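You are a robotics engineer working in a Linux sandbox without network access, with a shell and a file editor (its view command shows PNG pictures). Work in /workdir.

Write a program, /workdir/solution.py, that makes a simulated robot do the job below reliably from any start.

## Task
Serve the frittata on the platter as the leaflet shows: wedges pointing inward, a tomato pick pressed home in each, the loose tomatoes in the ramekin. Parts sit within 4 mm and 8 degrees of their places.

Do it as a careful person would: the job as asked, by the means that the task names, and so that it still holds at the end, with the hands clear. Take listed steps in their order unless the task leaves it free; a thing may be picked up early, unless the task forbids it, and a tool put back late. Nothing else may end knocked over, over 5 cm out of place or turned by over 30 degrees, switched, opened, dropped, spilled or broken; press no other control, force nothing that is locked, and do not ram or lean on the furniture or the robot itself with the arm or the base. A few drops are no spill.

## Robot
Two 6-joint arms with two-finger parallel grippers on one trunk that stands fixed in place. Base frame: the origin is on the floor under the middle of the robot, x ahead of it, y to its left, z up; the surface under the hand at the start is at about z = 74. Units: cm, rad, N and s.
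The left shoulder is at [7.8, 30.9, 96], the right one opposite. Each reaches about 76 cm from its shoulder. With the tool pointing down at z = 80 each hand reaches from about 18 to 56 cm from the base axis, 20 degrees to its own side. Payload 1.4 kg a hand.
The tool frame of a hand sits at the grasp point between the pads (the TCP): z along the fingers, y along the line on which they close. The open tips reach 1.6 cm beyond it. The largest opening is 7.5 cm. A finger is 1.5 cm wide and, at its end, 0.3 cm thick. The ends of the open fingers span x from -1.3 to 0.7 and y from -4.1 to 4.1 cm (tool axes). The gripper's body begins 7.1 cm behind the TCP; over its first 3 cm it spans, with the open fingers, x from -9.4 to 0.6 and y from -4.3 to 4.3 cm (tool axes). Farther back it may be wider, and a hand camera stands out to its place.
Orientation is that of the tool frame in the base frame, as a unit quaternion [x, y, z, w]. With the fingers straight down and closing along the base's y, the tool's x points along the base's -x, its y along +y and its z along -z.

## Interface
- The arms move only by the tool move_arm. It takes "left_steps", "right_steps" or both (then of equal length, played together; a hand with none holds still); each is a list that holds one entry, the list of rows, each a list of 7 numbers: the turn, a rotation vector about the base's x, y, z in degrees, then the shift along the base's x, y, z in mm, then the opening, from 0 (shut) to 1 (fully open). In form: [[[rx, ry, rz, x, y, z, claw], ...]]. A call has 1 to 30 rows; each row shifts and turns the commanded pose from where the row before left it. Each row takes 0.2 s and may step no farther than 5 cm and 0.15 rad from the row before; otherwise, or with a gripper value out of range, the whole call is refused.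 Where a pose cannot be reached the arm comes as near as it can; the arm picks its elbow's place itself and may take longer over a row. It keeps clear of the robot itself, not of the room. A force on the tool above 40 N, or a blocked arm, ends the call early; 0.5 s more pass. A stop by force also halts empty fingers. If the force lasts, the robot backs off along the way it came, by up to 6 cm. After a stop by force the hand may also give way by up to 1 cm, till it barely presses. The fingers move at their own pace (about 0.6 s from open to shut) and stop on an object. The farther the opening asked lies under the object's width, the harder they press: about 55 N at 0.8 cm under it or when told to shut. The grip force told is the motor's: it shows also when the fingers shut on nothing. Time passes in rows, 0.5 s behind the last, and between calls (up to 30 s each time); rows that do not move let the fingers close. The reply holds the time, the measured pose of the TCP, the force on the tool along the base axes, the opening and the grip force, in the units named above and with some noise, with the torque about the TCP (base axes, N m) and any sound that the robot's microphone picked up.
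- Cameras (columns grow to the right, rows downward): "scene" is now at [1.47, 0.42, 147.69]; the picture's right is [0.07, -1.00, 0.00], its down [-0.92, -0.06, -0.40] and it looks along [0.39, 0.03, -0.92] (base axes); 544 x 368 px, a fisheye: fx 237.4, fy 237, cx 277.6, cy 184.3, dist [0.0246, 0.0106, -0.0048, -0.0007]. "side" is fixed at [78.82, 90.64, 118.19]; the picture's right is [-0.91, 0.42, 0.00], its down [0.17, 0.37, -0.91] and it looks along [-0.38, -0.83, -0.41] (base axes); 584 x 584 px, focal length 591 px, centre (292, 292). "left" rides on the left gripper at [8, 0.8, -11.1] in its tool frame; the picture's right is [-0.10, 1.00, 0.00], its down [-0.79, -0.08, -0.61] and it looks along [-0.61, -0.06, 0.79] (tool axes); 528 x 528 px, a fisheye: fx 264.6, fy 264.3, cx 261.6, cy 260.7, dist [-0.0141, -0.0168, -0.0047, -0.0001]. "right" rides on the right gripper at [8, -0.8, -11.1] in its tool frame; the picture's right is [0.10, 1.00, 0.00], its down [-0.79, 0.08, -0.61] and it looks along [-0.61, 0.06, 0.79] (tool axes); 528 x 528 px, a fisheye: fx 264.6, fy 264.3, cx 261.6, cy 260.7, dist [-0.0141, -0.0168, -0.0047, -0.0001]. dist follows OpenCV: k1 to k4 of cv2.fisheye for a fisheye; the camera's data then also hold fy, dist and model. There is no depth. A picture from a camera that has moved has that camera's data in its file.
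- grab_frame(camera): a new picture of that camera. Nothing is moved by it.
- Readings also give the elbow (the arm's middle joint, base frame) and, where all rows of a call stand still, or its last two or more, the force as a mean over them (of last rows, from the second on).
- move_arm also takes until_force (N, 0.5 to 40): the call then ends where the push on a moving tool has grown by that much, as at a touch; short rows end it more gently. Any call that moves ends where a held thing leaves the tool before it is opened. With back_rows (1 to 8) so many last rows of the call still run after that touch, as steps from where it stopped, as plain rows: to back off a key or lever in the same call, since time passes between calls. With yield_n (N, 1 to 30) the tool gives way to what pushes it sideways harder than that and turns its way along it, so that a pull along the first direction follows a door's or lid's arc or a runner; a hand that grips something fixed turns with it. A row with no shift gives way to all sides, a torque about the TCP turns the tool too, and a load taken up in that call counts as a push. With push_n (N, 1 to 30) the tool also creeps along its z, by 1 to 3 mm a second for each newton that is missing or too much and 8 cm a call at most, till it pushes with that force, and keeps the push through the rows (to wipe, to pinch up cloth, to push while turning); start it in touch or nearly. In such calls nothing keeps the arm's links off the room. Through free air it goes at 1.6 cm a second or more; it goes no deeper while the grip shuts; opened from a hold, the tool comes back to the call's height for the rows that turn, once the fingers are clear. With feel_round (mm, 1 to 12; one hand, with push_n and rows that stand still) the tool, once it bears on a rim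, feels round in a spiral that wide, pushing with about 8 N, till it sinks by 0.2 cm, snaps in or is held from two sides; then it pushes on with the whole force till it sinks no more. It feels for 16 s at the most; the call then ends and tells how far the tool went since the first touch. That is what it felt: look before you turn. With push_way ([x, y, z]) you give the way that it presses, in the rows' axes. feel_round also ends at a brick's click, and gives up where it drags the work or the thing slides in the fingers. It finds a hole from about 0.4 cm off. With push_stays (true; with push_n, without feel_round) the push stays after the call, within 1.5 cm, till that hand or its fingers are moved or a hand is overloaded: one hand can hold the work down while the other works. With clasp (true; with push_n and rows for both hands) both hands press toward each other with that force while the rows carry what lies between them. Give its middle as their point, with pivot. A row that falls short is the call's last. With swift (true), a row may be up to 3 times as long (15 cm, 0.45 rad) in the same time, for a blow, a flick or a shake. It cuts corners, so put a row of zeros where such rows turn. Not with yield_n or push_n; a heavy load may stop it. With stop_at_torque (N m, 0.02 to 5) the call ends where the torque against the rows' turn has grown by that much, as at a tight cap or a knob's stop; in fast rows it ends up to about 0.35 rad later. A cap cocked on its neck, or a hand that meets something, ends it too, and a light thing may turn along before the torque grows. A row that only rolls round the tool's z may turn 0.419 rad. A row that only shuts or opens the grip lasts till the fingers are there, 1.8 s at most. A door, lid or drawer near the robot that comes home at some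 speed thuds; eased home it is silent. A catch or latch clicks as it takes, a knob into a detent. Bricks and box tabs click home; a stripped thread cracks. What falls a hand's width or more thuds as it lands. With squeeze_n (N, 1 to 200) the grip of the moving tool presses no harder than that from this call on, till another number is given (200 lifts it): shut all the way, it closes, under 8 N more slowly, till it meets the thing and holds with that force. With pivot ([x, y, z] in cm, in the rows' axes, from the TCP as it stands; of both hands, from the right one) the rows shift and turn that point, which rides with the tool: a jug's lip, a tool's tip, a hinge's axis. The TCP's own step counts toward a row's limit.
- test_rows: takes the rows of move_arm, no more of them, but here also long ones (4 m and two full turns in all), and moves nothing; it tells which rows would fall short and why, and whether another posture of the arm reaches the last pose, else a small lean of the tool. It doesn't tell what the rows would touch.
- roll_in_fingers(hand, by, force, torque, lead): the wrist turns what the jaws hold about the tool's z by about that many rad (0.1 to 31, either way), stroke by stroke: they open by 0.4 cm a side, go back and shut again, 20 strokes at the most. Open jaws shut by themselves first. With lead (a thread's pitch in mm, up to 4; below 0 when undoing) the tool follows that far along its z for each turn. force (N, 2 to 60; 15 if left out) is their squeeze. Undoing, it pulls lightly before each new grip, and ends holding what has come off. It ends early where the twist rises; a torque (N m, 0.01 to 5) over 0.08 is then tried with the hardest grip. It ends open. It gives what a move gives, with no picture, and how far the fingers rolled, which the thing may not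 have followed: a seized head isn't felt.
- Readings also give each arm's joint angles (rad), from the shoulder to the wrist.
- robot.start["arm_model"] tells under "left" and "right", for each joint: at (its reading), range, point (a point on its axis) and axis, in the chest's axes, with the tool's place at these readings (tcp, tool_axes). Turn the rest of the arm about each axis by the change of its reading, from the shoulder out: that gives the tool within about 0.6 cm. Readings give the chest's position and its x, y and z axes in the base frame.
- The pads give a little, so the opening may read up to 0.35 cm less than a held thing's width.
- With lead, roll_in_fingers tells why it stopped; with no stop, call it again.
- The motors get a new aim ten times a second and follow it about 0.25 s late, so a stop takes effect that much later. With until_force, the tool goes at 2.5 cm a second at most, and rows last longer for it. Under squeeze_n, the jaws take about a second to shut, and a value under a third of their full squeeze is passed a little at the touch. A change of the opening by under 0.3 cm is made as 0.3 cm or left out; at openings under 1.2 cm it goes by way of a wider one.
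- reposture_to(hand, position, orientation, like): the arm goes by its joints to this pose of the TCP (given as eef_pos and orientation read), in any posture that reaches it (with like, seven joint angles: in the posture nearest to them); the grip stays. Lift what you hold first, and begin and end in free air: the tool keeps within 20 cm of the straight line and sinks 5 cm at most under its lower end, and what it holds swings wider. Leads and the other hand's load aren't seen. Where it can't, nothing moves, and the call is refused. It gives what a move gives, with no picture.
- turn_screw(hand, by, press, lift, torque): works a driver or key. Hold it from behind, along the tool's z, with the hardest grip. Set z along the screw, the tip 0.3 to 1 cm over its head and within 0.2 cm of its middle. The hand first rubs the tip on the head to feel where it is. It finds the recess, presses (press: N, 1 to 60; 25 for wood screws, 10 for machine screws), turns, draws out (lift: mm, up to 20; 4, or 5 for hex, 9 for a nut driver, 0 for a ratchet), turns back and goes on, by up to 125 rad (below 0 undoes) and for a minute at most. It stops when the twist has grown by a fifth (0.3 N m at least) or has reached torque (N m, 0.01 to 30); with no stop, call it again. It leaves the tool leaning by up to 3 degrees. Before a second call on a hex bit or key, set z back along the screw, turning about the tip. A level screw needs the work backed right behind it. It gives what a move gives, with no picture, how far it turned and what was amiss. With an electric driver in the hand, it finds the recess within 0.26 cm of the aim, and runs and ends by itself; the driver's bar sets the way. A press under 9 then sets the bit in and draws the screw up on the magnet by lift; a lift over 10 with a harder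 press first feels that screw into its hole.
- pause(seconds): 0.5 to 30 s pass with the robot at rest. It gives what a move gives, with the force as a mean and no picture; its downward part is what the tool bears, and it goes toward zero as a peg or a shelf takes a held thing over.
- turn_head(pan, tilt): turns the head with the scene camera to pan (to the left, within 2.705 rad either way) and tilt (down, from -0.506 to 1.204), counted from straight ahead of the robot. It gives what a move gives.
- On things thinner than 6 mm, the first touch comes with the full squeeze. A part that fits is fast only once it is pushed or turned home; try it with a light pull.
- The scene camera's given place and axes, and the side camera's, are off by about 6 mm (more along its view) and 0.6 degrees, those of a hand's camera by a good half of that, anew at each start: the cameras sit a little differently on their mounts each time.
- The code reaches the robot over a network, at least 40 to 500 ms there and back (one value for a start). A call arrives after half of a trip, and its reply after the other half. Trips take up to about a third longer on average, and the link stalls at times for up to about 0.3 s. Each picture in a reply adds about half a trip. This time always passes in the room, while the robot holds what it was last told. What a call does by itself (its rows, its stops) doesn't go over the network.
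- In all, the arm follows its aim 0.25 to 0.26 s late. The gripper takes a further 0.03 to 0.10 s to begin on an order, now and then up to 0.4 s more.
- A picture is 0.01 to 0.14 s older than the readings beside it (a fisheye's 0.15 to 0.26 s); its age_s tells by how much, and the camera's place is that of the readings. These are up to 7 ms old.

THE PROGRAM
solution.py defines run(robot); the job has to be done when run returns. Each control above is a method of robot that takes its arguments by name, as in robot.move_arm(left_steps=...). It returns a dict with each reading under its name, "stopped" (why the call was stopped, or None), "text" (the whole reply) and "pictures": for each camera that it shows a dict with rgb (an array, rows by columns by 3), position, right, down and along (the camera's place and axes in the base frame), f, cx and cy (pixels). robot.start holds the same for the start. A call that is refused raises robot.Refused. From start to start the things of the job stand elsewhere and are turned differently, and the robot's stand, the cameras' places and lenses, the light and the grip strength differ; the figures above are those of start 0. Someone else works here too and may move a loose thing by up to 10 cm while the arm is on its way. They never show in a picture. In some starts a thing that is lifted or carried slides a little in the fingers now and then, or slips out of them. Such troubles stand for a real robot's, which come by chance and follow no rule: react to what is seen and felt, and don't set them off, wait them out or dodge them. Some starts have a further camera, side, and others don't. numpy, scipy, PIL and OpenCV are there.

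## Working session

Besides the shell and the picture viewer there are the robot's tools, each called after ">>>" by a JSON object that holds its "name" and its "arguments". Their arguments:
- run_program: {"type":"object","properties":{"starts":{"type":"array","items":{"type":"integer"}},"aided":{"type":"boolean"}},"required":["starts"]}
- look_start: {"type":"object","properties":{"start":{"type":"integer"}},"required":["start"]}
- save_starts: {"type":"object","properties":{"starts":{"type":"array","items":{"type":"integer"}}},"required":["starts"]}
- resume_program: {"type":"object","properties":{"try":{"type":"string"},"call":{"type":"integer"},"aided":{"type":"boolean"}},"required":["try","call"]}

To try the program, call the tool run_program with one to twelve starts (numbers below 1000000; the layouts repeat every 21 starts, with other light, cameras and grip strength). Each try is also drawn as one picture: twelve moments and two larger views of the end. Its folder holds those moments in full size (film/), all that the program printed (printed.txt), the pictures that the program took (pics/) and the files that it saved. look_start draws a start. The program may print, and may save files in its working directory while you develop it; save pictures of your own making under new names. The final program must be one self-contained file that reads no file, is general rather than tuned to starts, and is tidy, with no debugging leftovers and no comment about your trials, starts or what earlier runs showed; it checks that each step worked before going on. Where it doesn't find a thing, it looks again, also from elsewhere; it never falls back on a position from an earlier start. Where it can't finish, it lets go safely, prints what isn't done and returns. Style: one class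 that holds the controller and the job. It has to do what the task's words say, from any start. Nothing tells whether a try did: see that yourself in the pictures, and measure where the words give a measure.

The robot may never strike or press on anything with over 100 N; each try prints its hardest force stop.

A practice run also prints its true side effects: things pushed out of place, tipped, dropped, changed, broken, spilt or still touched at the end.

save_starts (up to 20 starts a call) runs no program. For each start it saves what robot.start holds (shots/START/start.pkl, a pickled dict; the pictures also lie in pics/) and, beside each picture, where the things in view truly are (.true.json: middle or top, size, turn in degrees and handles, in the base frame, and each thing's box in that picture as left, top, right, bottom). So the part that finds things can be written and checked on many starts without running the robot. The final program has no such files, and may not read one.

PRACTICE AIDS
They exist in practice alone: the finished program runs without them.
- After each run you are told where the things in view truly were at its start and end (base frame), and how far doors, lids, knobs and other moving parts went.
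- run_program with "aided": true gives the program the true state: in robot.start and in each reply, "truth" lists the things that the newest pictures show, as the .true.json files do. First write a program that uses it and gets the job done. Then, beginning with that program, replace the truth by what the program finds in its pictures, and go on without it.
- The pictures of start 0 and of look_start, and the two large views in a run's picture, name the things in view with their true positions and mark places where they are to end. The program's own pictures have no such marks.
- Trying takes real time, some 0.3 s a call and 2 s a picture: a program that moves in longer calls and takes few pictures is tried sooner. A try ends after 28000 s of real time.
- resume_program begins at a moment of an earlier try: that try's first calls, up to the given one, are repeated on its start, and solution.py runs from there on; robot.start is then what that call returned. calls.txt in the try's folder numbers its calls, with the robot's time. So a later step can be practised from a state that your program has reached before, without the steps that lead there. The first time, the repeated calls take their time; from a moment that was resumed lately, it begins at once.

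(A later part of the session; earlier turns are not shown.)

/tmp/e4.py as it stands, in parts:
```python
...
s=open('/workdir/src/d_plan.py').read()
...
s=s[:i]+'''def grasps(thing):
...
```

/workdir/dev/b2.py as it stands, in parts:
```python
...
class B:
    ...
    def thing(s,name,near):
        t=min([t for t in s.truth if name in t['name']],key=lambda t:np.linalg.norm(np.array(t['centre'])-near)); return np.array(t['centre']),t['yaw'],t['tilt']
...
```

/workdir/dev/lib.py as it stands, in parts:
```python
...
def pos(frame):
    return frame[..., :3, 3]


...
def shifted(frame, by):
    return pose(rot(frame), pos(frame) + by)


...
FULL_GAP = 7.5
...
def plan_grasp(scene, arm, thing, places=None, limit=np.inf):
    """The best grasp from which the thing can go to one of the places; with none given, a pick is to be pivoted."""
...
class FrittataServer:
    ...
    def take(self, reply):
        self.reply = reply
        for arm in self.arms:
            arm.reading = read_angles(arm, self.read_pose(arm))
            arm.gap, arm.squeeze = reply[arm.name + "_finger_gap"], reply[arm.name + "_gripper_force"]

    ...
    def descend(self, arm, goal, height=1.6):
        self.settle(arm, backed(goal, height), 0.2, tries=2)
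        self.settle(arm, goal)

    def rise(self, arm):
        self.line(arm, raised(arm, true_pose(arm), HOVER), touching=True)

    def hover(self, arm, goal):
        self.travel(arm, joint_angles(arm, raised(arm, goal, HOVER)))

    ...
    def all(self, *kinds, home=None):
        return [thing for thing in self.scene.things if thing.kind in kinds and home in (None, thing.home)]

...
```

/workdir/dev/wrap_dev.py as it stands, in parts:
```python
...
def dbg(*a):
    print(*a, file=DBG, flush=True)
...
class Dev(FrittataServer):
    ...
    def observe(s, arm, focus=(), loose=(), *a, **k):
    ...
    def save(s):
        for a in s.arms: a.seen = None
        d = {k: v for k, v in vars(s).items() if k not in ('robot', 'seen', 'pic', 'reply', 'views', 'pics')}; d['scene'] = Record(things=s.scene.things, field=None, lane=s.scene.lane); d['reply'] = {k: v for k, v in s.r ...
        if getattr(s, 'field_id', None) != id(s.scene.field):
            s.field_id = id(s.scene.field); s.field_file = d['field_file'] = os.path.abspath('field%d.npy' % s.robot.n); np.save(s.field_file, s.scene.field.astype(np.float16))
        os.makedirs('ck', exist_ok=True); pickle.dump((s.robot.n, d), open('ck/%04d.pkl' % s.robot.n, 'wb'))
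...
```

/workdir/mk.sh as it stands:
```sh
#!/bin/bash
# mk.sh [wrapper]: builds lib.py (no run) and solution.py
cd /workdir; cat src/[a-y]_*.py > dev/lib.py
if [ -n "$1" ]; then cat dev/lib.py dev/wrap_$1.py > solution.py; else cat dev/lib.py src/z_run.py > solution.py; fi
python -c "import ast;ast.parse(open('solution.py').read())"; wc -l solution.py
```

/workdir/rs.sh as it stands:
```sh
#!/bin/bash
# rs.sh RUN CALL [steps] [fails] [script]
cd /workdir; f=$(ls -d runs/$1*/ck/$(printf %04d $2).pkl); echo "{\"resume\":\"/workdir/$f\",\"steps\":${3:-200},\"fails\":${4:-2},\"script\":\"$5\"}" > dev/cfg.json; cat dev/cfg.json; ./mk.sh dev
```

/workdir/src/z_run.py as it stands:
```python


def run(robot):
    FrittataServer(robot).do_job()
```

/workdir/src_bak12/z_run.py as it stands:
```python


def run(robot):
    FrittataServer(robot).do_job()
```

```bash
cd /workdir; for r in 052 053 054 055 056 057; do echo == $r; grep -h "fingers" runs/${r}_start39/dbg.txt | head -4 | cut -c1-80 | tr '\n' ';'; echo; awk '$1>=195 && $1<=206 {printf "%s:%s:%s ", $1,$2,substr($4,1,1)}' runs/${r}_start39/calls.txt; echo; done; cat dev/s50.py dev/s51.py
```

```text
== 052
[199 494s]   fingers 2.32 (2.34, 0.0);
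195:486.4:m 196:489.0:m 197:491.6:m 198:491.7:g 199:493.5:m 200:493.6:g 
== 053
[202 499s]   fingers 2.72 (2.72, 0.0);[203 500s]   fingers 2.32 (2.34, 0.2);[205 501s]   fingers 3.90 (3.94, 0.1);[206 502s]   fingers 2.72 (2.75, 0.0);
195:486.5:m 196:489.2:m 197:491.9:m 198:494.5:m 199:497.1:m 200:497.2:g 201:497.4:g 202:498.6:m 203:499.9:m 204:500.0:g 205:501.1:m 206:502.1:m 
== 054
[201 496s]   fingers 2.82 (2.82, 0.0);[204 497s]   fingers 3.32 (3.33, 0.1);[205 498s]   fingers 2.72 (2.72, 0.0);[208 499s]   fingers 3.22 (3.23, 0.0);
195:486.3:m 196:488.9:m 197:491.6:m 198:494.2:m 199:494.3:g 200:494.5:g 201:495.7:m 202:495.8:g 203:496.0:g 204:497.1:m 205:498.1:m 206:498.2:g 
== 055
[199 494s]   fingers 2.32 (2.34, 0.0);[201 495s]   fingers 3.90 (3.94, 0.0);
195:486.7:m 196:489.3:m 197:491.9:m 198:492.1:g 199:493.7:m 200:493.9:g 201:495.1:m 202:497.7:m 
== 056
[198 493s]   fingers 2.42 (2.43, 0.1);[201 495s]   fingers 0.00 1 (2.05, 5.3);[205 497s]   fingers 0.00 2 (2.05, 5.1);[209 499s]   fingers 0.00 3 (2.05, 4.9);
195:486.4:m 196:489.1:m 197:491.7:m 198:492.7:m 199:492.8:g 200:494.4:m 201:495.2:m 202:495.3:g 203:495.5:g 204:496.5:m 205:497.3:m 206:497.4:g 
== 057
[141 361s]   fingers 3.32 (3.3, 0.1);[142 362s]   fingers 2.42 (2.4, 0.0);[144 363s]   fingers 3.37 (3.42, 0.0);[145 364s]   fingers 2.37 (1.82, 25.1);
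195:419.6:g 196:420.7:m 197:421.7:m 198:421.8:g 199:422.9:m 200:423.7:m 201:423.8:g 202:424.9:m 203:426.1:m 204:426.2:g 205:427.2:m 206:428.2:m 
arm = s.right
def tz(tag):
    s.robot.grab_frame(camera='right'); dbg(tag, [(u['centre'], u['tilt']) for u in s.robot.truth if u['name'] == 'salad tomato' and u['centre'][0] > 70], s.reply['right_eef_pos'], s.reply['right_ft_force'])
t = [t for t in s.all('tomato') if t.pose[0, 3] > 70][0]
g = plan_grasp(s.scene, arm, t)
arm.claw = g.gap / FULL_GAP; s.hover(arm, g.tool); p = g.thing.pose; s.observe(arm, [g.thing], []); s.descend(arm, shifted(g.tool, pos(g.thing.pose) - pos(p)))
tz('before'); s.overlay(s.look(arm), 'r')
for w in (2.82, 2.72, 2.62, 2.52, 2.42, 2.32):
    s.fingers(arm, w); tz('step'); s.overlay(s.look(arm), 'r')
    s.fingers(arm, w + 0.5)
arm = s.right
def tz():
    s.robot.grab_frame(camera='right')
    u = min([u for u in s.robot.truth if u['name'] == 'salad tomato'], key=lambda u: norm(u['centre'] - pos(t.pose))); return u['centre']
def raw(gap):
    arm.claw = gap / FULL_GAP; c = s.robot.clock; s.send([arm], [[arm.command]], squeeze_n=200); return s.robot.clock - c
t = [t for t in s.all('tomato') if t.pose[0, 3] > 70][0]
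g = plan_grasp(s.scene, arm, t)
arm.claw = g.gap / FULL_GAP; s.hover(arm, g.tool); s.observe(arm, [g.thing], [])
dbg('RES lowest', hand_points(g.tool, 2.4)[:, 2].min(), hand_points(g.tool, 3.9)[:, 2].min())
for up in (0.5, 0.4, 0.3, 0.2, 0.1, 0.0, -0.1, -0.2):
    s.descend(arm, shifted(g.tool, up * UP)); z = hand_points(true_pose(arm), 2.4)[:, 2].min(); p = s.reply['right_eef_pos']
    s.fingers(arm, 2.32); dbg('RES', up, '%.2f' % z, arm.gap, arm.squeeze, tz(), np.array(s.reply['right_eef_pos']) - p)
    s.fingers(arm, 3.9); s.line(arm, backed(g.tool, 2))
    if tz()[2] < 75.1: break
s.rise(arm)
rng = np.random.default_rng(1)
for i in range(150):
    a = round(rng.uniform(2.9, 4.0), 2); b = round(rng.uniform(2.2, 2.5), 2); raw(a); g0 = arm.gap; dt = raw(b); dbg('AIR', a, g0, b, arm.gap, '%.1f' % dt)
```

```bash
cd /workdir; cat > dev/s55.py <<'EOF'
def raw(rows, sq=200):
    c = s.robot.clock; s.take(s.robot.move_arm(**{arm.name + '_steps': [rows]}, squeeze_n=sq)); arm.claw = rows[-1][6]; return s.robot.clock - c
def row(gap, dz=0.0): return [0, 0, 0, 0, 0, dz, gap / FULL_GAP]
rng = np.random.default_rng(int(abs(s.robot.start['left_eef_pos'][0]) * 1000))
for t in s.all('tomato'):
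    gs = [g for g in (plan_grasp(s.scene, a, t) for a in s.arms) if g and g.width <= 2.4 and g.cost < 12]
    if not gs: continue
    g = min(gs, key=lambda g: g.cost); arm = g.arm
    try:
        arm.claw = g.gap / FULL_GAP; s.hover(arm, g.tool); p = g.thing.pose; s.observe(arm, [g.thing], [g.thing]); s.descend(arm, shifted(g.tool, pos(g.thing.pose) - pos(p)))
    except RuntimeError as e:
        dbg('ERR', e); continue
    dbg('NEW', t.kind, pos(t.pose))
    for i in range(130):
        a = round(rng.uniform(2.7, max(3.1, min(g.gap, 3.9))), 2); raw([row(a)]); g0 = arm.gap
        aim = rng.uniform(2.23, 2.36); o = g0 - round(g0 - aim, 1) + rng.uniform(0.005, 0.035); dt = raw([row(o)])
        dbg('RES', t.kind, 'a', g0, round(o, 3), arm.gap, arm.squeeze, '%.1f' % dt)
        if arm.gap < 2.33 and arm.squeeze < 0.4 or arm.gap < 2.1: break
    raw([row(g.gap)]); s.rise(arm)
EOF
echo '{"steps":70,"fails":10,"script":"/workdir/dev/s55.py"}' > dev/cfg.json; ./mk.sh dev; sed -i 's/^    if robot.start\[.clock.\] > 0.5:/    if robot.start["clock"] > 0.5:/' dev/wrap_dev.py
```

```text
2482 solution.py
```

>>> {"name": "run_program", "arguments": {"starts": [3,4,5,28,29,30,35,37,39,40], "aided": true}}

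```text
start 3: the program ran to its end; ended at 856 s after 713 calls; force stops 0; side effects: fp tomato0 broken; fp tomato1 broken; fp tomato2 broken; picture: runs/063_start3/film.png
truly, at the start (base frame, cm): serving platter middle [56.5, -9.0, 74.8], turned -90.0 degrees; salad ramekin middle [66.8, -31.3, 75.7], turned 22.0 degrees; salad tomato middle [35.2, -18.5, 75.2], turned -147.0 degrees; salad tomato middle [65.6, -40.6, 75.2], turned 116.0 degrees; salad tomato middle [57.0, -49.5, 75.2], turned -106.0 degrees; salad tomato middle [33.7, -29.5, 75.2], turned -131.0 degrees; frittata wedge middle [61.3, 35.7, 75.3], turned -2.0 degrees; frittata wedge middle [49.3, 14.6, 76.5], turned 86.0 degrees; frittata wedge middle [35.6, 0.4, 75.3], turned 44.0 degrees; frittata wedge middle [64.6, 26.6, 76.4], turned 8.0 degrees; frittata wedge middle [58.4, 18.7, 76.5], turned 177.0 degrees; frittata wedge middle [59.7, 10.2, 76.5], turned 1.0 degrees; tomato pick middle [26.4, -23.6, 75.2], turned -107.0 degrees; tomato pick middle [47.7, -27.2, 75.5], turned 17.0 degrees; tomato pick middle [47.7, -49.7, 75.2], turned 148.0 degrees; tomato pick middle [38.9, -12.7, 75.5], turned -174.0 degrees
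truly, at the end (base frame, cm): serving platter middle [56.5, -9.0, 74.8], turned -90.0 degrees; salad ramekin middle [66.8, -31.3, 75.7], turned 22.0 degrees; salad tomato middle [35.2, -18.5, 75.0], turned -147.0 degrees; salad tomato middle [65.6, -40.6, 75.1], turned 116.0 degrees; salad tomato middle [57.0, -49.4, 75.1], turned -106.0 degrees; salad tomato middle [33.6, -29.5, 75.2], turned -131.0 degrees; frittata wedge middle [61.3, 35.7, 75.3], turned -2.0 degrees; frittata wedge middle [49.3, 14.6, 76.5], turned 86.0 degrees; frittata wedge middle [35.6, 0.4, 75.3], turned 44.0 degrees; frittata wedge middle [64.6, 26.6, 76.4], turned 8.0 degrees; frittata wedge middle [58.4, 18.7, 76.5], turned 177.0 degrees; frittata wedge middle [59.7, 10.2, 76.5], turned 1.0 degrees; tomato pick middle [26.4, -23.6, 75.2], turned -107.0 degrees; tomato pick middle [47.7, -27.2, 75.5], turned 17.0 degrees; tomato pick middle [47.7, -49.7, 75.2], turned 148.0 degrees; tomato pick middle [38.9, -12.7, 75.5], turned -174.0 degrees
calls 713 [0, 0, 0] 0 real 890

start 4: the program ran to its end; ended at 1241 s after 1122 calls; force stops 0; side effects: none; picture: runs/063_start4/film.png
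truly, at the start (base frame, cm): serving platter middle [56.5, -9.0, 74.8], turned -90.0 degrees; salad ramekin middle [71.7, -39.6, 75.7], turned -31.0 degrees; salad tomato middle [29.1, -45.5, 75.2], turned -138.0 degrees; salad tomato middle [31.2, -36.1, 75.2], turned 56.0 degrees; salad tomato middle [43.0, -54.4, 75.2], turned -12.0 degrees; salad tomato middle [37.2, -30.3, 75.2], turned -44.0 degrees; frittata wedge middle [37.0, 13.1, 75.3], turned 121.0 degrees; frittata wedge middle [57.5, 31.0, 76.5], turned -98.0 degrees; frittata wedge middle [47.2, 12.0, 76.5], turned 0.0 degrees; frittata wedge middle [39.2, 29.2, 76.1], turned 4.0 degrees; frittata wedge middle [60.4, 20.0, 76.5], turned 180.0 degrees; frittata wedge middle [70.3, 25.9, 75.3], turned -112.0 degrees; tomato pick middle [61.1, -50.6, 75.2], turned -87.0 degrees; tomato pick middle [39.5, -40.2, 75.2], turned -140.0 degrees; tomato pick middle [52.6, -46.0, 75.2], turned -8.0 degrees; tomato pick middle [33.4, -9.2, 75.2], turned -34.0 degrees
truly, at the end (base frame, cm): serving platter middle [56.5, -9.0, 74.8], turned -90.0 degrees; salad ramekin middle [71.7, -39.6, 75.7], turned -31.0 degrees; salad tomato middle [29.1, -45.5, 75.2], turned -138.0 degrees; salad tomato middle [31.3, -36.2, 75.2], turned 56.0 degrees; salad tomato middle [43.0, -54.4, 75.2], turned -12.0 degrees; salad tomato middle [37.3, -30.1, 75.2], turned -43.0 degrees; frittata wedge middle [37.0, 13.1, 75.3], turned 121.0 degrees; frittata wedge middle [57.5, 31.0, 76.5], turned -98.0 degrees; frittata wedge middle [47.2, 12.0, 76.5], turned 0.0 degrees; frittata wedge middle [39.2, 29.2, 76.1], turned 4.0 degrees; frittata wedge middle [60.4, 20.0, 76.5], turned 180.0 degrees; frittata wedge middle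 [70.3, 25.9, 75.3], turned -112.0 degrees; tomato pick middle [61.1, -50.6, 75.2], turned -87.0 degrees; tomato pick middle [39.5, -40.2, 75.2], turned -140.0 degrees; tomato pick middle [52.6, -46.0, 75.2], turned -8.0 degrees; tomato pick middle [33.4, -9.2, 75.2], turned -34.0 degrees
calls 1122 [0, 0, 0] 0 real 1253

start 5: the program ran to its end; ended at 1350 s after 1125 calls; force stops 0; side effects: none; picture: runs/063_start5/film.png
truly, at the start (base frame, cm): serving platter middle [56.5, 1.0, 74.8], turned -90.0 degrees; salad ramekin middle [77.3, -28.3, 75.7], turned -153.0 degrees; salad tomato middle [38.4, -24.9, 75.2], turned -147.0 degrees; salad tomato middle [56.9, -44.7, 75.2], turned 55.0 degrees; salad tomato middle [51.2, -44.2, 75.2], turned 123.0 degrees; salad tomato middle [58.3, -35.8, 75.2], turned -34.0 degrees; frittata wedge middle [47.2, 38.0, 76.5], turned 0.0 degrees; frittata wedge middle [36.1, 23.5, 75.3], turned 51.0 degrees; frittata wedge middle [47.2, 22.0, 76.5], turned 0.0 degrees; frittata wedge middle [60.4, 38.0, 76.5], turned 180.0 degrees; frittata wedge middle [64.0, 27.4, 76.5], turned -51.0 degrees; frittata wedge middle [61.8, 45.2, 75.3], turned -179.0 degrees; tomato pick middle [34.9, -16.7, 75.2], turned -117.0 degrees; tomato pick middle [27.6, -28.5, 75.2], turned 80.0 degrees; tomato pick middle [53.0, -14.1, 76.5], turned -85.0 degrees; tomato pick middle [35.7, 2.0, 75.2], turned 141.0 degrees
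truly, at the end (base frame, cm): serving platter middle [56.5, 1.0, 74.8], turned -90.0 degrees; salad ramekin middle [77.3, -28.3, 75.7], turned -153.0 degrees; salad tomato middle [38.5, -24.8, 75.2], turned -147.0 degrees; salad tomato middle [56.9, -44.6, 75.2], turned 55.0 degrees; salad tomato middle [51.4, -44.2, 75.2], turned 123.0 degrees; salad tomato middle [58.2, -35.8, 75.2], turned -34.0 degrees; frittata wedge middle [47.2, 38.0, 76.5], turned 0.0 degrees; frittata wedge middle [36.1, 23.5, 75.3], turned 51.0 degrees; frittata wedge middle [47.2, 22.0, 76.5], turned 0.0 degrees; frittata wedge middle [60.4, 38.0, 76.5], turned 180.0 degrees; frittata wedge middle [64.0, 27.4, 76.5], turned -51.0 degrees; frittata wedge middle [61.8, 45.2, 75.3], turned -179.0 degrees; tomato pick middle [34.9, -16.7, 75.2], turned -117.0 degrees; tomato pick middle [27.6, -28.5, 75.2], turned 80.0 degrees; tomato pick middle [53.0, -14.1, 76.5], turned -85.0 degrees; tomato pick middle [35.7, 2.0, 75.2], turned 141.0 degrees
calls 1125 [0, 0, 0] 0 real 1322

start 28: the program ran to its end; ended at 285 s after 150 calls; force stops 0; side effects: fp tomato0 broken; fp tomato1 broken; fp tomato2 broken; fp tomato3 broken; picture: runs/063_start28/film.png
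truly, at the start (base frame, cm): serving platter middle [56.7, 2.2, 74.8], turned -89.0 degrees; salad ramekin middle [73.6, -24.0, 75.7], turned -45.0 degrees; salad tomato middle [26.1, -14.7, 75.2], turned 135.0 degrees; salad tomato middle [61.1, -40.3, 75.2], turned -101.0 degrees; salad tomato middle [56.3, -38.2, 75.2], turned 57.0 degrees; salad tomato middle [27.7, -22.7, 75.2], turned -67.0 degrees; frittata wedge middle [44.4, 24.1, 76.5], turned 12.0 degrees; frittata wedge middle [47.9, 31.6, 76.5], turned 1.0 degrees; frittata wedge middle [35.2, 8.6, 75.3], turned 97.0 degrees; frittata wedge middle [60.4, 45.3, 76.1], turned 95.0 degrees; frittata wedge middle [68.9, 34.7, 75.7], turned 103.0 degrees; frittata wedge middle [57.7, 31.5, 76.5], turned 98.0 degrees; tomato pick middle [35.8, -40.6, 75.2], turned 123.0 degrees; tomato pick middle [29.7, -33.1, 75.2], turned -115.0 degrees; tomato pick middle [36.7, -7.1, 75.2], turned -49.0 degrees; tomato pick middle [47.7, -27.5, 75.2], turned -30.0 degrees
truly, at the end (base frame, cm): serving platter middle [56.7, 2.2, 74.8], turned -89.0 degrees; salad ramekin middle [73.6, -24.0, 75.7], turned -45.0 degrees; salad tomato middle [26.1, -14.7, 75.0], turned 135.0 degrees; salad tomato middle [61.2, -40.4, 75.0], turned -101.0 degrees; salad tomato middle [56.3, -38.1, 75.0], turned 57.0 degrees; salad tomato middle [27.8, -22.8, 75.0], turned -67.0 degrees; frittata wedge middle [44.4, 24.1, 76.5], turned 12.0 degrees; frittata wedge middle [47.9, 31.6, 76.5], turned 1.0 degrees; frittata wedge middle [35.2, 8.6, 75.3], turned 97.0 degrees; frittata wedge middle [60.4, 45.3, 76.1], turned 95.0 degrees; frittata wedge middle [68.9, 34.7, 75.7], turned 103.0 degrees; frittata wedge middle [57.7,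 31.5, 76.5], turned 98.0 degrees; tomato pick middle [35.8, -40.6, 75.2], turned 123.0 degrees; tomato pick middle [29.7, -33.1, 75.2], turned -115.0 degrees; tomato pick middle [36.7, -7.1, 75.2], turned -49.0 degrees; tomato pick middle [47.7, -27.5, 75.2], turned -30.0 degrees
calls 150 [0, 0, 0] 0 real 556

start 29: the program ran to its end; ended at 1167 s after 1055 calls; force stops 0; side effects: fp tomato0 broken; picture: runs/063_start29/film.png
truly, at the start (base frame, cm): serving platter middle [56.5, 1.0, 74.8], turned -90.0 degrees; salad ramekin middle [64.9, -22.4, 75.7], turned -86.0 degrees; salad tomato middle [39.2, -34.0, 75.2], turned 94.0 degrees; salad tomato middle [39.2, -44.2, 75.2], turned 157.0 degrees; salad tomato middle [67.8, -33.1, 75.2], turned -81.0 degrees; salad tomato middle [51.1, -45.5, 75.2], turned 84.0 degrees; frittata wedge middle [48.0, 38.1, 76.5], turned 9.0 degrees; frittata wedge middle [49.3, 30.2, 76.5], turned 9.0 degrees; frittata wedge middle [36.4, 25.4, 75.3], turned 8.0 degrees; frittata wedge middle [61.9, 45.6, 75.7], turned -172.0 degrees; frittata wedge middle [66.2, 37.0, 76.5], turned -152.0 degrees; frittata wedge middle [64.1, 25.8, 76.5], turned -44.0 degrees; tomato pick middle [47.6, -26.8, 75.2], turned -47.0 degrees; tomato pick middle [54.7, -38.4, 75.2], turned -2.0 degrees; tomato pick middle [32.6, -36.8, 75.2], turned -25.0 degrees; tomato pick middle [31.4, -5.6, 75.2], turned -14.0 degrees
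truly, at the end (base frame, cm): serving platter middle [56.5, 1.0, 74.8], turned -90.0 degrees; salad ramekin middle [64.9, -22.4, 75.7], turned -86.0 degrees; salad tomato middle [39.1, -34.2, 75.0], turned 94.0 degrees; salad tomato middle [39.2, -44.2, 75.2], turned 157.0 degrees; salad tomato middle [67.7, -33.2, 75.2], turned -81.0 degrees; salad tomato middle [50.9, -45.6, 75.2], turned 84.0 degrees; frittata wedge middle [48.0, 38.1, 76.5], turned 9.0 degrees; frittata wedge middle [49.3, 30.2, 76.5], turned 9.0 degrees; frittata wedge middle [36.4, 25.4, 75.3], turned 8.0 degrees; frittata wedge middle [61.9, 45.6, 75.7], turned -172.0 degrees; frittata wedge middle [66.2, 37.0, 76.5], turned -152.0 degrees; frittata wedge middle [64.1, 25.8, 76.5], turned -44.0 degrees; tomato pick middle [47.6, -26.8, 75.2], turned -47.0 degrees; tomato pick middle [54.7, -38.4, 75.2], turned -2.0 degrees; tomato pick middle [32.6, -36.8, 75.2], turned -25.0 degrees; tomato pick middle [31.4, -5.6, 75.2], turned -14.0 degrees
calls 1055 [0, 0, 0] 0 real 1274

start 30: the program ran to its end; ended at 854 s after 593 calls; force stops 0; side effects: fp tomato0 broken; fp tomato1 broken; fp tomato2 broken; fp tomato3 broken; picture: runs/063_start30/film.png
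truly, at the start (base frame, cm): serving platter middle [57.6, 2.3, 74.8], turned -90.0 degrees; salad ramekin middle [66.0, -19.8, 75.7], turned -97.0 degrees; salad tomato middle [37.9, -25.2, 75.2], turned 88.0 degrees; salad tomato middle [57.6, -42.0, 75.2], turned -28.0 degrees; salad tomato middle [39.4, -7.8, 75.2], turned 35.0 degrees; salad tomato middle [24.1, -28.0, 75.2], turned -171.0 degrees; frittata wedge middle [34.9, 17.6, 75.3], turned -108.0 degrees; frittata wedge middle [41.8, 33.2, 76.5], turned -146.0 degrees; frittata wedge middle [34.6, 1.8, 75.3], turned -101.0 degrees; frittata wedge middle [53.2, 47.4, 76.3], turned 18.0 degrees; frittata wedge middle [61.8, 30.2, 76.5], turned -20.0 degrees; frittata wedge middle [65.3, 40.0, 76.7], turned 25.0 degrees; tomato pick middle [36.4, -16.3, 75.2], turned -137.0 degrees; tomato pick middle [32.0, -31.8, 75.2], turned -177.0 degrees; tomato pick middle [41.0, -43.9, 75.2], turned -152.0 degrees; tomato pick middle [60.6, -30.6, 75.2], turned 89.0 degrees
truly, at the end (base frame, cm): serving platter middle [57.6, 2.3, 74.8], turned -90.0 degrees; salad ramekin middle [66.0, -19.8, 75.7], turned -97.0 degrees; salad tomato middle [38.0, -25.2, 75.1], turned 88.0 degrees; salad tomato middle [57.6, -41.9, 75.1], turned -28.0 degrees; salad tomato middle [39.3, -7.7, 75.1], turned 35.0 degrees; salad tomato middle [24.1, -28.0, 75.1], turned -171.0 degrees; frittata wedge middle [34.9, 17.6, 75.3], turned -108.0 degrees; frittata wedge middle [41.8, 33.2, 76.5], turned -146.0 degrees; frittata wedge middle [34.6, 1.8, 75.3], turned -101.0 degrees; frittata wedge middle [53.2, 47.4, 76.3], turned 18.0 degrees; frittata wedge middle [61.8, 30.2, 76.5], turned -20.0 degrees; frittata wedge middle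 [65.3, 40.0, 76.7], turned 25.0 degrees; tomato pick middle [36.4, -16.3, 75.2], turned -137.0 degrees; tomato pick middle [32.0, -31.8, 75.2], turned -177.0 degrees; tomato pick middle [41.0, -43.9, 75.2], turned -152.0 degrees; tomato pick middle [60.6, -30.6, 75.2], turned 89.0 degrees
calls 593 [0, 0, 0] 0 real 953

start 35: the program ran to its end; ended at 312 s after 119 calls; force stops 0; side effects: fp tomato0 broken; fp tomato1 broken; fp tomato2 broken; fp tomato3 broken; picture: runs/063_start35/film.png
truly, at the start (base frame, cm): serving platter middle [56.5, -4.0, 74.8], turned -90.0 degrees; salad ramekin middle [65.9, -27.2, 75.7], turned -92.0 degrees; salad tomato middle [58.6, -40.3, 75.2], turned 179.0 degrees; salad tomato middle [25.7, -38.7, 75.2], turned 178.0 degrees; salad tomato middle [27.9, -25.3, 75.2], turned -99.0 degrees; salad tomato middle [36.7, -18.5, 75.2], turned 8.0 degrees; frittata wedge middle [38.8, 37.8, 75.4], turned 21.0 degrees; frittata wedge middle [50.4, 37.0, 76.5], turned 105.0 degrees; frittata wedge middle [39.4, 19.0, 75.7], turned -73.0 degrees; frittata wedge middle [61.0, 43.3, 75.3], turned -97.0 degrees; frittata wedge middle [52.6, 26.0, 76.5], turned 27.0 degrees; frittata wedge middle [68.5, 14.2, 75.7], turned -149.0 degrees; tomato pick middle [43.6, -29.5, 75.8], turned 71.0 degrees; tomato pick middle [56.0, -46.6, 75.2], turned -156.0 degrees; tomato pick middle [40.0, -41.9, 75.2], turned -81.0 degrees; tomato pick middle [63.7, -36.4, 75.2], turned -172.0 degrees
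truly, at the end (base frame, cm): serving platter middle [56.5, -4.0, 74.8], turned -90.0 degrees; salad ramekin middle [65.9, -27.2, 75.7], turned -92.0 degrees; salad tomato middle [58.7, -40.2, 75.0], turned 179.0 degrees; salad tomato middle [25.8, -38.7, 75.0], turned 177.0 degrees; salad tomato middle [27.9, -25.3, 75.0], turned -99.0 degrees; salad tomato middle [36.8, -18.6, 75.0], turned 8.0 degrees; frittata wedge middle [38.8, 37.8, 75.4], turned 21.0 degrees; frittata wedge middle [50.4, 37.0, 76.5], turned 105.0 degrees; frittata wedge middle [39.4, 19.0, 75.7], turned -73.0 degrees; frittata wedge middle [61.0, 43.3, 75.3], turned -97.0 degrees; frittata wedge middle [52.6, 26.0, 76.5], turned 27.0 degrees; frittata wedge middle [68.5, 14.2, 75.7], turned -149.0 degrees; tomato pick middle [43.6, -29.5, 75.8], turned 71.0 degrees; tomato pick middle [56.0, -46.6, 75.2], turned -156.0 degrees; tomato pick middle [40.0, -41.9, 75.2], turned -81.0 degrees; tomato pick middle [63.7, -36.4, 75.2], turned -172.0 degrees
calls 119 [0, 0, 0] 0 real 558

start 37: the program ran to its end; ended at 1005 s after 712 calls; force stops 0; side effects: fp tomato0 broken; fp tomato2 broken; fp tomato3 broken; picture: runs/063_start37/film.png
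truly, at the start (base frame, cm): serving platter middle [56.5, -4.0, 74.8], turned -90.0 degrees; salad ramekin middle [67.7, -25.4, 75.7], turned -174.0 degrees; salad tomato middle [65.4, -33.3, 75.2], turned -99.0 degrees; salad tomato middle [73.8, -33.8, 75.2], turned 43.0 degrees; salad tomato middle [46.8, -28.2, 75.8], turned 82.0 degrees; salad tomato middle [33.9, -33.6, 75.2], turned 12.0 degrees; frittata wedge middle [54.3, 39.8, 75.4], turned -151.0 degrees; frittata wedge middle [38.3, 25.4, 75.3], turned 95.0 degrees; frittata wedge middle [33.8, 9.2, 75.3], turned -1.0 degrees; frittata wedge middle [68.2, 25.8, 76.5], turned -73.0 degrees; frittata wedge middle [62.1, 42.5, 75.3], turned -88.0 degrees; frittata wedge middle [63.0, 16.5, 76.5], turned -177.0 degrees; tomato pick middle [43.2, -46.2, 75.2], turned 79.0 degrees; tomato pick middle [25.7, -41.4, 75.2], turned 36.0 degrees; tomato pick middle [28.5, -12.2, 75.2], turned -48.0 degrees; tomato pick middle [53.5, -43.1, 75.2], turned 59.0 degrees
truly, at the end (base frame, cm): serving platter middle [56.5, -4.0, 74.8], turned -90.0 degrees; salad ramekin middle [67.7, -25.4, 75.7], turned -174.0 degrees; salad tomato middle [65.4, -33.0, 75.0], turned -99.0 degrees; salad tomato middle [73.6, -33.7, 75.2], turned 43.0 degrees; salad tomato middle [46.8, -28.2, 75.7], turned 82.0 degrees; salad tomato middle [34.0, -33.5, 75.0], turned 12.0 degrees; frittata wedge middle [54.3, 39.8, 75.4], turned -151.0 degrees; frittata wedge middle [38.3, 25.4, 75.3], turned 95.0 degrees; frittata wedge middle [33.8, 9.2, 75.3], turned -1.0 degrees; frittata wedge middle [68.2, 25.8, 76.5], turned -73.0 degrees; frittata wedge middle [62.1, 42.5, 75.3], turned -88.0 degrees; frittata wedge middle [63.0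, 16.5, 76.5], turned -177.0 degrees; tomato pick middle [43.2, -46.2, 75.2], turned 79.0 degrees; tomato pick middle [25.7, -41.4, 75.2], turned 36.0 degrees; tomato pick middle [28.5, -12.2, 75.2], turned -48.0 degrees; tomato pick middle [53.5, -43.1, 75.2], turned 59.0 degrees
calls 712 [0, 0, 0] 0 real 1007

start 39: the program ran to its end; ended at 477 s after 316 calls; force stops 0; side effects: fp tomato0 broken; fp tomato1 broken; fp tomato2 broken; fp tomato3 broken; picture: runs/063_start39/film.png
truly, at the start (base frame, cm): serving platter middle [56.5, 1.0, 74.8], turned -90.0 degrees; salad ramekin middle [68.8, -23.0, 75.7], turned -91.0 degrees; salad tomato middle [36.9, -35.8, 75.2], turned -111.0 degrees; salad tomato middle [29.2, -19.8, 75.2], turned 104.0 degrees; salad tomato middle [76.4, -23.9, 75.2], turned 176.0 degrees; salad tomato middle [34.7, -14.5, 75.2], turned 100.0 degrees; frittata wedge middle [44.9, 40.5, 76.5], turned -99.0 degrees; frittata wedge middle [34.8, 18.4, 75.3], turned 12.0 degrees; frittata wedge middle [42.5, 28.7, 76.5], turned -41.0 degrees; frittata wedge middle [60.4, 45.8, 75.3], turned -153.0 degrees; frittata wedge middle [54.9, 30.9, 76.5], turned 91.0 degrees; frittata wedge middle [60.4, 22.0, 76.5], turned 180.0 degrees; tomato pick middle [55.1, -38.1, 75.2], turned -97.0 degrees; tomato pick middle [64.7, -35.3, 75.2], turned -121.0 degrees; tomato pick middle [48.2, -43.4, 75.2], turned 14.0 degrees; tomato pick middle [35.7, -1.2, 75.2], turned 166.0 degrees
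truly, at the end (base frame, cm): serving platter middle [56.5, 1.0, 74.8], turned -90.0 degrees; salad ramekin middle [68.7, -23.1, 75.7], turned -91.0 degrees; salad tomato middle [36.9, -36.0, 75.0], turned -111.0 degrees; salad tomato middle [29.3, -19.7, 75.0], turned 104.0 degrees; salad tomato middle [76.4, -23.8, 75.0], turned 176.0 degrees; salad tomato middle [34.7, -14.5, 75.0], turned 100.0 degrees; frittata wedge middle [44.9, 40.5, 76.5], turned -99.0 degrees; frittata wedge middle [34.8, 18.4, 75.3], turned 12.0 degrees; frittata wedge middle [42.5, 28.7, 76.5], turned -41.0 degrees; frittata wedge middle [60.4, 45.8, 75.3], turned -153.0 degrees; frittata wedge middle [54.9, 30.9, 76.5], turned 91.0 degrees; frittata wedge middle [60.4, 22.0, 76.5], turned 180.0 degrees; tomato pick middle [55.1, -38.1, 75.2], turned -97.0 degrees; tomato pick middle [64.7, -35.3, 75.2], turned -121.0 degrees; tomato pick middle [48.2, -43.4, 75.2], turned 14.0 degrees; tomato pick middle [35.7, -1.2, 75.2], turned 166.0 degrees
calls 316 [0, 0, 0] 0 real 697

start 40: the program ran to its end; ended at 1076 s after 964 calls; force stops 0; side effects: fp tomato2 broken; picture: runs/063_start40/film.png
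truly, at the start (base frame, cm): serving platter middle [56.5, 6.0, 74.8], turned -90.0 degrees; salad ramekin middle [78.4, -20.6, 75.7], turned 88.0 degrees; salad tomato middle [63.3, -33.9, 75.2], turned 96.0 degrees; salad tomato middle [36.3, -26.4, 75.2], turned -129.0 degrees; salad tomato middle [37.0, -14.5, 75.2], turned 33.0 degrees; salad tomato middle [57.4, -33.6, 75.2], turned 88.0 degrees; frittata wedge middle [54.9, 53.0, 75.6], turned -150.0 degrees; frittata wedge middle [36.9, 41.6, 75.3], turned -71.0 degrees; frittata wedge middle [36.1, 10.9, 75.3], turned 90.0 degrees; frittata wedge middle [45.8, 27.6, 76.5], turned 114.0 degrees; frittata wedge middle [34.5, 26.7, 75.3], turned -43.0 degrees; frittata wedge middle [64.6, 28.2, 76.5], turned 169.0 degrees; tomato pick middle [65.9, -13.5, 75.2], turned 153.0 degrees; tomato pick middle [30.8, -36.1, 75.2], turned -11.0 degrees; tomato pick middle [36.1, 2.1, 75.2], turned 167.0 degrees; tomato pick middle [24.5, -13.2, 75.2], turned -67.0 degrees
truly, at the end (base frame, cm): serving platter middle [56.5, 6.0, 74.8], turned -90.0 degrees; salad ramekin middle [78.4, -20.6, 75.7], turned 88.0 degrees; salad tomato middle [63.3, -33.9, 75.2], turned 96.0 degrees; salad tomato middle [36.2, -26.4, 75.2], turned -129.0 degrees; salad tomato middle [36.8, -14.4, 75.0], turned 33.0 degrees; salad tomato middle [57.2, -33.5, 75.2], turned 88.0 degrees; frittata wedge middle [54.9, 53.0, 75.6], turned -150.0 degrees; frittata wedge middle [36.9, 41.6, 75.3], turned -71.0 degrees; frittata wedge middle [36.1, 10.9, 75.3], turned 90.0 degrees; frittata wedge middle [45.8, 27.6, 76.5], turned 114.0 degrees; frittata wedge middle [34.5, 26.7, 75.3], turned -43.0 degrees; frittata wedge middle [64.6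, 28.2, 76.5], turned 169.0 degrees; tomato pick middle [65.9, -13.5, 75.2], turned 153.0 degrees; tomato pick middle [30.8, -36.1, 75.2], turned -11.0 degrees; tomato pick middle [36.1, 2.1, 75.2], turned 167.0 degrees; tomato pick middle [24.5, -13.2, 75.2], turned -67.0 degrees
calls 964 [0, 0, 0] 0 real 1160
```

```bash
cd /workdir; python - <<'EOF'
import glob,numpy as np
A=[]
for f in sorted(glob.glob('/workdir/runs/063_*/dbg.txt')):
    G=[]
    for l in open(f):
        if l.startswith('NEW'): G.append([])
        if l.startswith('RES'): G[-1].append(list(map(float,l.split()[3:])))
    out=[]
    for g in G:
        for i,r in enumerate(g):
            bad=r[2]<2.33 and r[3]<0.4 or r[2]<2.1
            A.append(r+[bad,int(f.split('start')[1].split('/')[0])])
        r=g[-1]; p=g[-2] if len(g)>1 else r
        out.append('#%d [%.3f %.2f/%.1f t%.1f] %.2f>%.3f %.2f/%.1f t%.1f'%(len(g),*p[1:],*r) if len(g)<130 else 'ok')
    print(f.split('/')[-2][9:],'\n    '.join(out))
A=np.array(A); np.save('/workdir/dev/b63.npy',A)
for lo in np.arange(2.18,2.44,.02):
    m=(A[:,1]>=lo)&(A[:,1]<lo+.02)
    if m.any(): print('%.2f'%lo,m.sum(),'bad',int(A[m,5].sum()),'extra',(A[m,3]>6.5).sum(),'F',np.percentile(A[m,3],[5,50,95]).round(1),'t>1.45',((A[m,4]>1.45)&(A[m,4]<3)).sum(),'t>3',(A[m,4]>3).sum())
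EOF
```

```text
28 #3 [2.258 2.29/2.9 t0.9] 3.88>2.295 2.26/0.0 t1.5
    #8 [2.385 2.39/0.1 t1.0] 3.29>2.321 2.29/0.0 t0.9
    #8 [2.214 2.26/4.0 t0.9] 2.85>2.262 2.23/0.0 t1.0
    #17 [2.317 2.36/0.0 t1.6] 3.84>2.275 2.26/0.2 t1.0
29 #97 [2.306 2.34/0.0 t1.7] 2.85>2.258 2.25/0.0 t0.9
    ok
    ok
    ok
3 ok
    #128 [2.401 2.42/0.8 t1.0] 3.39>2.297 2.31/0.1 t1.7
    #11 [2.301 2.34/1.8 t0.8] 3.11>2.316 2.27/0.0 t1.7
    #51 [2.352 2.34/0.0 t1.0] 3.46>2.285 2.24/0.1 t1.0
30 #43 [2.308 2.34/1.9 t1.5] 3.42>2.327 2.30/0.0 t1.9
    #53 [2.249 2.30/3.0 t1.2] 3.58>2.297 2.30/0.1 t1.7
    #50 [2.286 2.30/2.2 t1.3] 3.01>2.320 2.30/0.0 t1.9
    #114 [2.362 2.34/0.0 t1.0] 2.94>2.251 2.24/0.1 t1.1
35 #2 [2.337 2.32/2.9 t1.4] 3.52>2.251 2.28/0.1 t1.3
    #8 [2.392 2.40/1.1 t1.3] 3.08>2.300 2.32/0.1 t1.8
    #4 [2.268 2.20/0.5 t1.3] 3.24>2.256 2.24/0.0 t1.4
    #5 [2.368 2.36/1.3 t1.1] 3.56>2.286 2.32/0.1 t1.9
37 #32 [2.274 2.31/2.8 t1.2] 3.50>2.305 1.79/25.2 t1.0
    #60 [2.304 2.30/2.9 t1.2] 3.09>2.301 2.28/0.0 t1.9
    ok
    #95 [2.326 2.36/0.0 t1.5] 3.37>2.302 2.26/0.0 t1.2
39 #70 [2.269 2.30/3.4 t1.1] 2.78>2.287 2.30/0.1 t1.3
    #19 [2.228 2.27/3.3 t1.0] 3.26>2.268 2.27/0.0 t1.1
    #5 [2.281 2.30/2.0 t1.0] 3.58>2.306 2.30/0.1 t1.5
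    #24 [2.276 2.30/2.3 t1.0] 3.39>2.305 2.27/0.0 t1.8
4 ok
    ok
    ok
    ok
40 #52 [2.288 2.30/2.6 t1.0] 3.30>2.306 2.27/0.1 t1.5
    ok
    ok
    ok
5 ok
    ok
    ok
    ok
2.18 2 bad 0 extra 0 F [4.  4.1 4.2] t>1.45 0 t>3 0
2.20 44 bad 0 extra 1 F [3.2 4.  4.5] t>1.45 0 t>3 0
2.22 128 bad 0 extra 4 F [2.9 3.5 4.5] t>1.45 0 t>3 0
2.24 283 bad 4 extra 6 F [2.5 3.2 4.1] t>1.45 1 t>3 0
2.26 321 bad 3 extra 9 F [2.2 2.9 3.6] t>1.45 3 t>3 0
2.28 385 bad 7 extra 3 F [1.7 2.4 3.1] t>1.45 6 t>3 0
2.30 483 bad 8 extra 4 F [1.4 2.1 2.7] t>1.45 13 t>3 1
2.32 427 bad 2 extra 0 F [1.1 1.8 2.3] t>1.45 7 t>3 1
2.34 387 bad 0 extra 0 F [0.9 1.5 2.1] t>1.45 5 t>3 3
2.36 284 bad 0 extra 0 F [0.7 1.2 1.8] t>1.45 2 t>3 1
2.38 195 bad 0 extra 0 F [0.3 0.9 1.7] t>1.45 3 t>3 8
2.40 87 bad 0 extra 0 F [0.1 0.7 1.3] t>1.45 1 t>3 0
2.42 13 bad 0 extra 0 F [0.2 0.5 0.8] t>1.45 1 t>3 0
```

```bash
cd /workdir; python - <<'EOF'
import glob,numpy as np
for f in sorted(glob.glob('/workdir/runs/063_*/dbg.txt')):
    G=[]
    for l in open(f):
        if l.startswith('NEW'): G.append([])
        if l.startswith('RES'): G[-1].append(list(map(float,l.split()[3:])))
    print(f.split('/')[-2][9:],'maxF',sorted(r[3] for g in G for r in g)[-5:], 'gaps',sorted({r[2] for g in G for r in g}))
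    for g in G:
        if len(g)<130: print('     ',' | '.join('%.2f>%.3f %.2f/%.1f t%.1f'%tuple(r) for r in g[-4:]))
R=[list(map(float,l.split()[2:4])) for l in open('runs/060_start39/dbg.txt') if l.startswith('RES')]; R=np.array(R); print(np.percentile(R[:,1]-R[:,0],[0,5,25,50,75,95,100]))
R=np.array([list(map(float,l.split()[1:])) for l in open('runs/057_start39/dbg.txt') if l.startswith('AIR')]); print(np.percentile(R[:,1]-R[:,0],[0,5,25,50,75,95,100]),np.percentile(R[:,3]-R[:,2],[0,5,25,50,75,95,100]))
fr=((R[:,1]-R[:,2])/.1+1e-6)%1
for lo in np.arange(0,1,.1): m=(fr>=lo)&(fr<lo+.1); print('%.1f'%lo,m.sum(),np.mean(R[m,3]-R[m,2]).round(3),np.sort(R[m,4]))
EOF
```

```text
28 maxF [3.1, 3.5, 3.5, 4.0, 4.2] gaps [2.23, 2.26, 2.29, 2.33, 2.36, 2.39, 2.42]
      3.41>2.317 2.33/2.2 t1.0 | 3.53>2.258 2.29/2.9 t0.9 | 3.88>2.295 2.26/0.0 t1.5
      3.72>2.350 2.33/1.3 t0.9 | 3.63>2.338 2.39/0.1 t1.6 | 3.56>2.385 2.39/0.1 t1.0 | 3.29>2.321 2.29/0.0 t0.9
      3.69>2.307 2.33/2.0 t1.0 | 3.44>2.256 2.29/2.4 t0.9 | 3.69>2.214 2.26/4.0 t0.9 | 2.85>2.262 2.23/0.0 t1.0
      3.75>2.379 2.39/1.3 t1.0 | 3.47>2.288 2.33/1.9 t0.8 | 3.41>2.317 2.36/0.0 t1.6 | 3.84>2.275 2.26/0.2 t1.0
29 maxF [4.1, 5.3, 7.0, 7.4, 8.1] gaps [2.19, 2.22, 2.25, 2.28, 2.31, 2.34, 2.37, 2.4]
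      2.94>2.347 2.37/1.5 t1.0 | 2.76>2.266 2.31/2.8 t0.8 | 3.60>2.306 2.34/0.0 t1.7 | 2.85>2.258 2.25/0.0 t0.9
3 maxF [8.0, 8.1, 8.4, 8.6, 9.9] gaps [2.2, 2.24, 2.27, 2.31, 2.34, 2.38, 2.42]
      3.11>2.220 2.27/3.4 t1.0 | 3.67>2.381 2.38/1.2 t0.8 | 3.78>2.401 2.42/0.8 t1.0 | 3.39>2.297 2.31/0.1 t1.7
      3.39>2.318 2.31/2.3 t1.0 | 3.01>2.240 2.27/2.9 t1.1 | 2.69>2.301 2.34/1.8 t0.8 | 3.11>2.316 2.27/0.0 t1.7
      3.39>2.303 2.34/0.1 t1.7 | 3.46>2.383 2.34/0.2 t1.0 | 3.64>2.352 2.34/0.0 t1.0 | 3.46>2.285 2.24/0.1 t1.0
30 maxF [7.6, 8.2, 8.7, 9.1, 9.9] gaps [2.21, 2.24, 2.27, 2.3, 2.34, 2.37, 2.4, 2.43, 2.46]
      3.78>2.292 2.30/2.7 t1.2 | 3.62>2.233 2.30/4.6 t1.2 | 2.69>2.308 2.34/1.9 t1.5 | 3.42>2.327 2.30/0.0 t1.9
      3.46>2.393 2.40/0.9 t1.2 | 3.58>2.310 2.34/2.4 t1.2 | 3.14>2.249 2.30/3.0 t1.2 | 3.58>2.297 2.30/0.1 t1.7
      3.42>2.335 2.34/2.1 t1.2 | 2.85>2.380 2.37/1.3 t1.0 | 3.36>2.286 2.30/2.2 t1.3 | 3.01>2.320 2.30/0.0 t1.9
      3.33>2.344 2.34/0.0 t1.1 | 3.62>2.334 2.34/0.0 t1.2 | 3.33>2.362 2.34/0.0 t1.0 | 2.94>2.251 2.24/0.1 t1.1
35 maxF [2.3, 2.4, 2.5, 2.9, 3.1] gaps [2.2, 2.24, 2.28, 2.32, 2.36, 2.4]
      3.12>2.337 2.32/2.9 t1.4 | 3.52>2.251 2.28/0.1 t1.3
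      3.60>2.330 2.36/1.2 t1.3 | 2.96>2.374 2.36/0.9 t1.2 | 3.36>2.392 2.40/1.1 t1.3 | 3.08>2.300 2.32/0.1 t1.8
      3.92>2.349 2.32/2.0 t1.2 | 3.04>2.346 2.36/0.9 t1.4 | 2.96>2.268 2.20/0.5 t1.3 | 3.24>2.256 2.24/0.0 t1.4
      3.40>2.325 2.32/2.5 t1.2 | 3.04>2.355 2.36/2.0 t1.3 | 3.24>2.368 2.36/1.3 t1.1 | 3.56>2.286 2.32/0.1 t1.9
37 maxF [8.9, 9.0, 9.9, 10.7, 25.2] gaps [1.79, 2.18, 2.19, 2.21, 2.23, 2.26, 2.28, 2.3, 2.31, 2.33, 2.35, 2.36, 2.38, 2.4, 2.41]
      3.09>2.201 2.18/10.7 t1.2 | 3.59>2.216 2.26/4.2 t1.2 | 2.96>2.274 2.31/2.8 t1.2 | 3.50>2.305 1.79/25.2 t1.0
      2.89>2.321 2.33/2.0 t1.0 | 2.82>2.335 2.36/1.4 t1.2 | 3.37>2.304 2.30/2.9 t1.2 | 3.09>2.301 2.28/0.0 t1.9
      3.04>2.245 2.19/9.0 t1.2 | 2.99>2.310 2.33/2.6 t1.1 | 2.92>2.326 2.36/0.0 t1.5 | 3.37>2.302 2.26/0.0 t1.2
39 maxF [4.1, 4.2, 6.6, 7.3, 10.0] gaps [2.18, 2.21, 2.27, 2.3, 2.34, 2.37, 2.4]
      3.58>2.310 2.30/2.5 t1.0 | 3.81>2.336 2.34/1.6 t1.0 | 2.75>2.269 2.30/3.4 t1.1 | 2.78>2.287 2.30/0.1 t1.3
      2.72>2.240 2.27/3.5 t1.1 | 3.46>2.281 2.30/2.4 t1.0 | 3.20>2.228 2.27/3.3 t1.0 | 3.26>2.268 2.27/0.0 t1.1
      3.52>2.327 2.34/2.2 t1.0 | 3.14>2.359 2.37/1.4 t0.8 | 3.26>2.281 2.30/2.0 t1.0 | 3.58>2.306 2.30/0.1 t1.5
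      3.10>2.310 2.34/2.4 t1.1 | 2.75>2.363 2.37/0.7 t0.9 | 2.75>2.276 2.30/2.3 t1.0 | 3.39>2.305 2.27/0.0 t1.8
4 maxF [4.2, 4.3, 4.3, 4.4, 4.9] gaps [2.27, 2.29, 2.31, 2.33, 2.35, 2.38, 2.4, 2.42, 2.46]
40 maxF [3.9, 4.0, 4.1, 4.4, 7.7] gaps [2.21, 2.27, 2.3, 2.32, 2.35, 2.38, 2.41]
      2.86>2.271 2.30/3.0 t0.9 | 2.69>2.219 2.27/3.4 t1.0 | 3.47>2.288 2.30/2.6 t1.0 | 3.30>2.306 2.27/0.1 t1.5
5 maxF [4.1, 4.1, 4.2, 4.2, 4.2] gaps [2.26, 2.27, 2.28, 2.29, 2.3, 2.32, 2.33, 2.34, 2.35, 2.36, 2.38, 2.39, 2.4, 2.41]
[-0.06  -0.05  -0.03   0.     0.03   0.055  0.15 ]Traceback (most recent call last):
  File "<stdin>", line 11, in <module>
IndexError: too many indices for array: array is 1-dimensional, but 2 were indexed
```

```bash
cd /workdir; cat > dev/s56.py <<'EOF'
arm = s.right
def raw(rows, sq=200):
    c = s.robot.clock; s.take(s.robot.move_arm(**{arm.name + '_steps': [rows]}, squeeze_n=sq)); arm.claw = rows[-1][6]; return s.robot.clock - c
def row(gap, dz=0.0): return [0, 0, 0, 0, 0, dz, min(gap / FULL_GAP, 1)]
rng = np.random.default_rng(1)
for aim, a in ((2.3, 3.9), (3.7, 5.9), (5.0, 6.4), (6.6, 7.5)):
    for off in np.arange(0.026, 0.068, 0.003):
        for k in range(2):
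            raw([row(a + rng.uniform(-.05, .05))]); g0 = arm.gap
            o = g0 - round(g0 - aim, 1) + off; dt = raw([row(o)])
            dbg('AIR', aim, '%.3f' % off, g0, '%.3f' % o, arm.gap, '%.1f' % dt)
EOF
ls runs/051_start5/ck | head -3; ./rs.sh 051_start5 48 1 1 /workdir/dev/s56.py
```

```text
0048.pkl
0067.pkl
0071.pkl
{"resume":"/workdir/runs/051_start5/ck/0048.pkl","steps":1,"fails":1,"script":"/workdir/dev/s56.py"}
2482 solution.py
```

>>> {"name": "resume_program", "arguments": {"try": "051_start5", "call": 48, "aided": true}}

```text
start 5: the program ran to its end; ended at 377 s after 240 calls; force stops 0; side effects: none; picture: runs/064_start5/film.png
truly, at the start (base frame, cm): serving platter middle [56.5, 1.0, 74.8], turned -90.0 degrees; salad ramekin middle [77.3, -28.3, 75.7], turned -153.0 degrees; salad tomato middle [38.4, -24.9, 75.2], turned -147.0 degrees; salad tomato middle [56.9, -44.7, 75.2], turned 55.0 degrees; salad tomato middle [51.2, -44.2, 75.2], turned 123.0 degrees; salad tomato middle [58.3, -35.8, 75.2], turned -34.0 degrees; frittata wedge middle [47.2, 38.0, 76.5], turned 0.0 degrees; frittata wedge middle [36.1, 23.5, 75.3], turned 51.0 degrees; frittata wedge middle [47.2, 22.0, 76.5], turned 0.0 degrees; frittata wedge middle [60.4, 38.0, 76.5], turned 180.0 degrees; frittata wedge middle [64.0, 27.4, 76.5], turned -51.0 degrees; frittata wedge middle [61.8, 45.2, 75.3], turned -179.0 degrees; tomato pick middle [34.9, -16.7, 75.2], turned -117.0 degrees; tomato pick middle [27.6, -28.5, 75.2], turned 80.0 degrees; tomato pick middle [53.0, -14.1, 76.5], turned -85.0 degrees; tomato pick middle [35.7, 2.0, 75.2], turned 141.0 degrees
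truly, at the end (base frame, cm): serving platter middle [56.5, 1.0, 74.8], turned -90.0 degrees; salad ramekin middle [77.3, -28.3, 75.7], turned -153.0 degrees; salad tomato middle [38.4, -24.9, 75.2], turned -147.0 degrees; salad tomato middle [56.9, -44.7, 75.2], turned 55.0 degrees; salad tomato middle [51.2, -44.2, 75.2], turned 123.0 degrees; salad tomato middle [58.3, -35.8, 75.2], turned -34.0 degrees; frittata wedge middle [47.2, 38.0, 76.5], turned 0.0 degrees; frittata wedge middle [36.1, 23.5, 75.3], turned 51.0 degrees; frittata wedge middle [47.2, 22.0, 76.5], turned 0.0 degrees; frittata wedge middle [60.4, 38.0, 76.5], turned 180.0 degrees; frittata wedge middle [64.0, 27.4, 76.5], turned -51.0 degrees; frittata wedge middle [61.8, 45.2, 75.3], turned -179.0 degrees; tomato pick middle [34.9, -16.7, 75.2], turned -117.0 degrees; tomato pick middle [27.6, -28.5, 75.2], turned 80.0 degrees; tomato pick middle [53.0, -14.1, 76.5], turned -85.0 degrees; tomato pick middle [35.7, 2.0, 75.2], turned 141.0 degrees
calls 288 [0, 0, 0] 0 real 133
```

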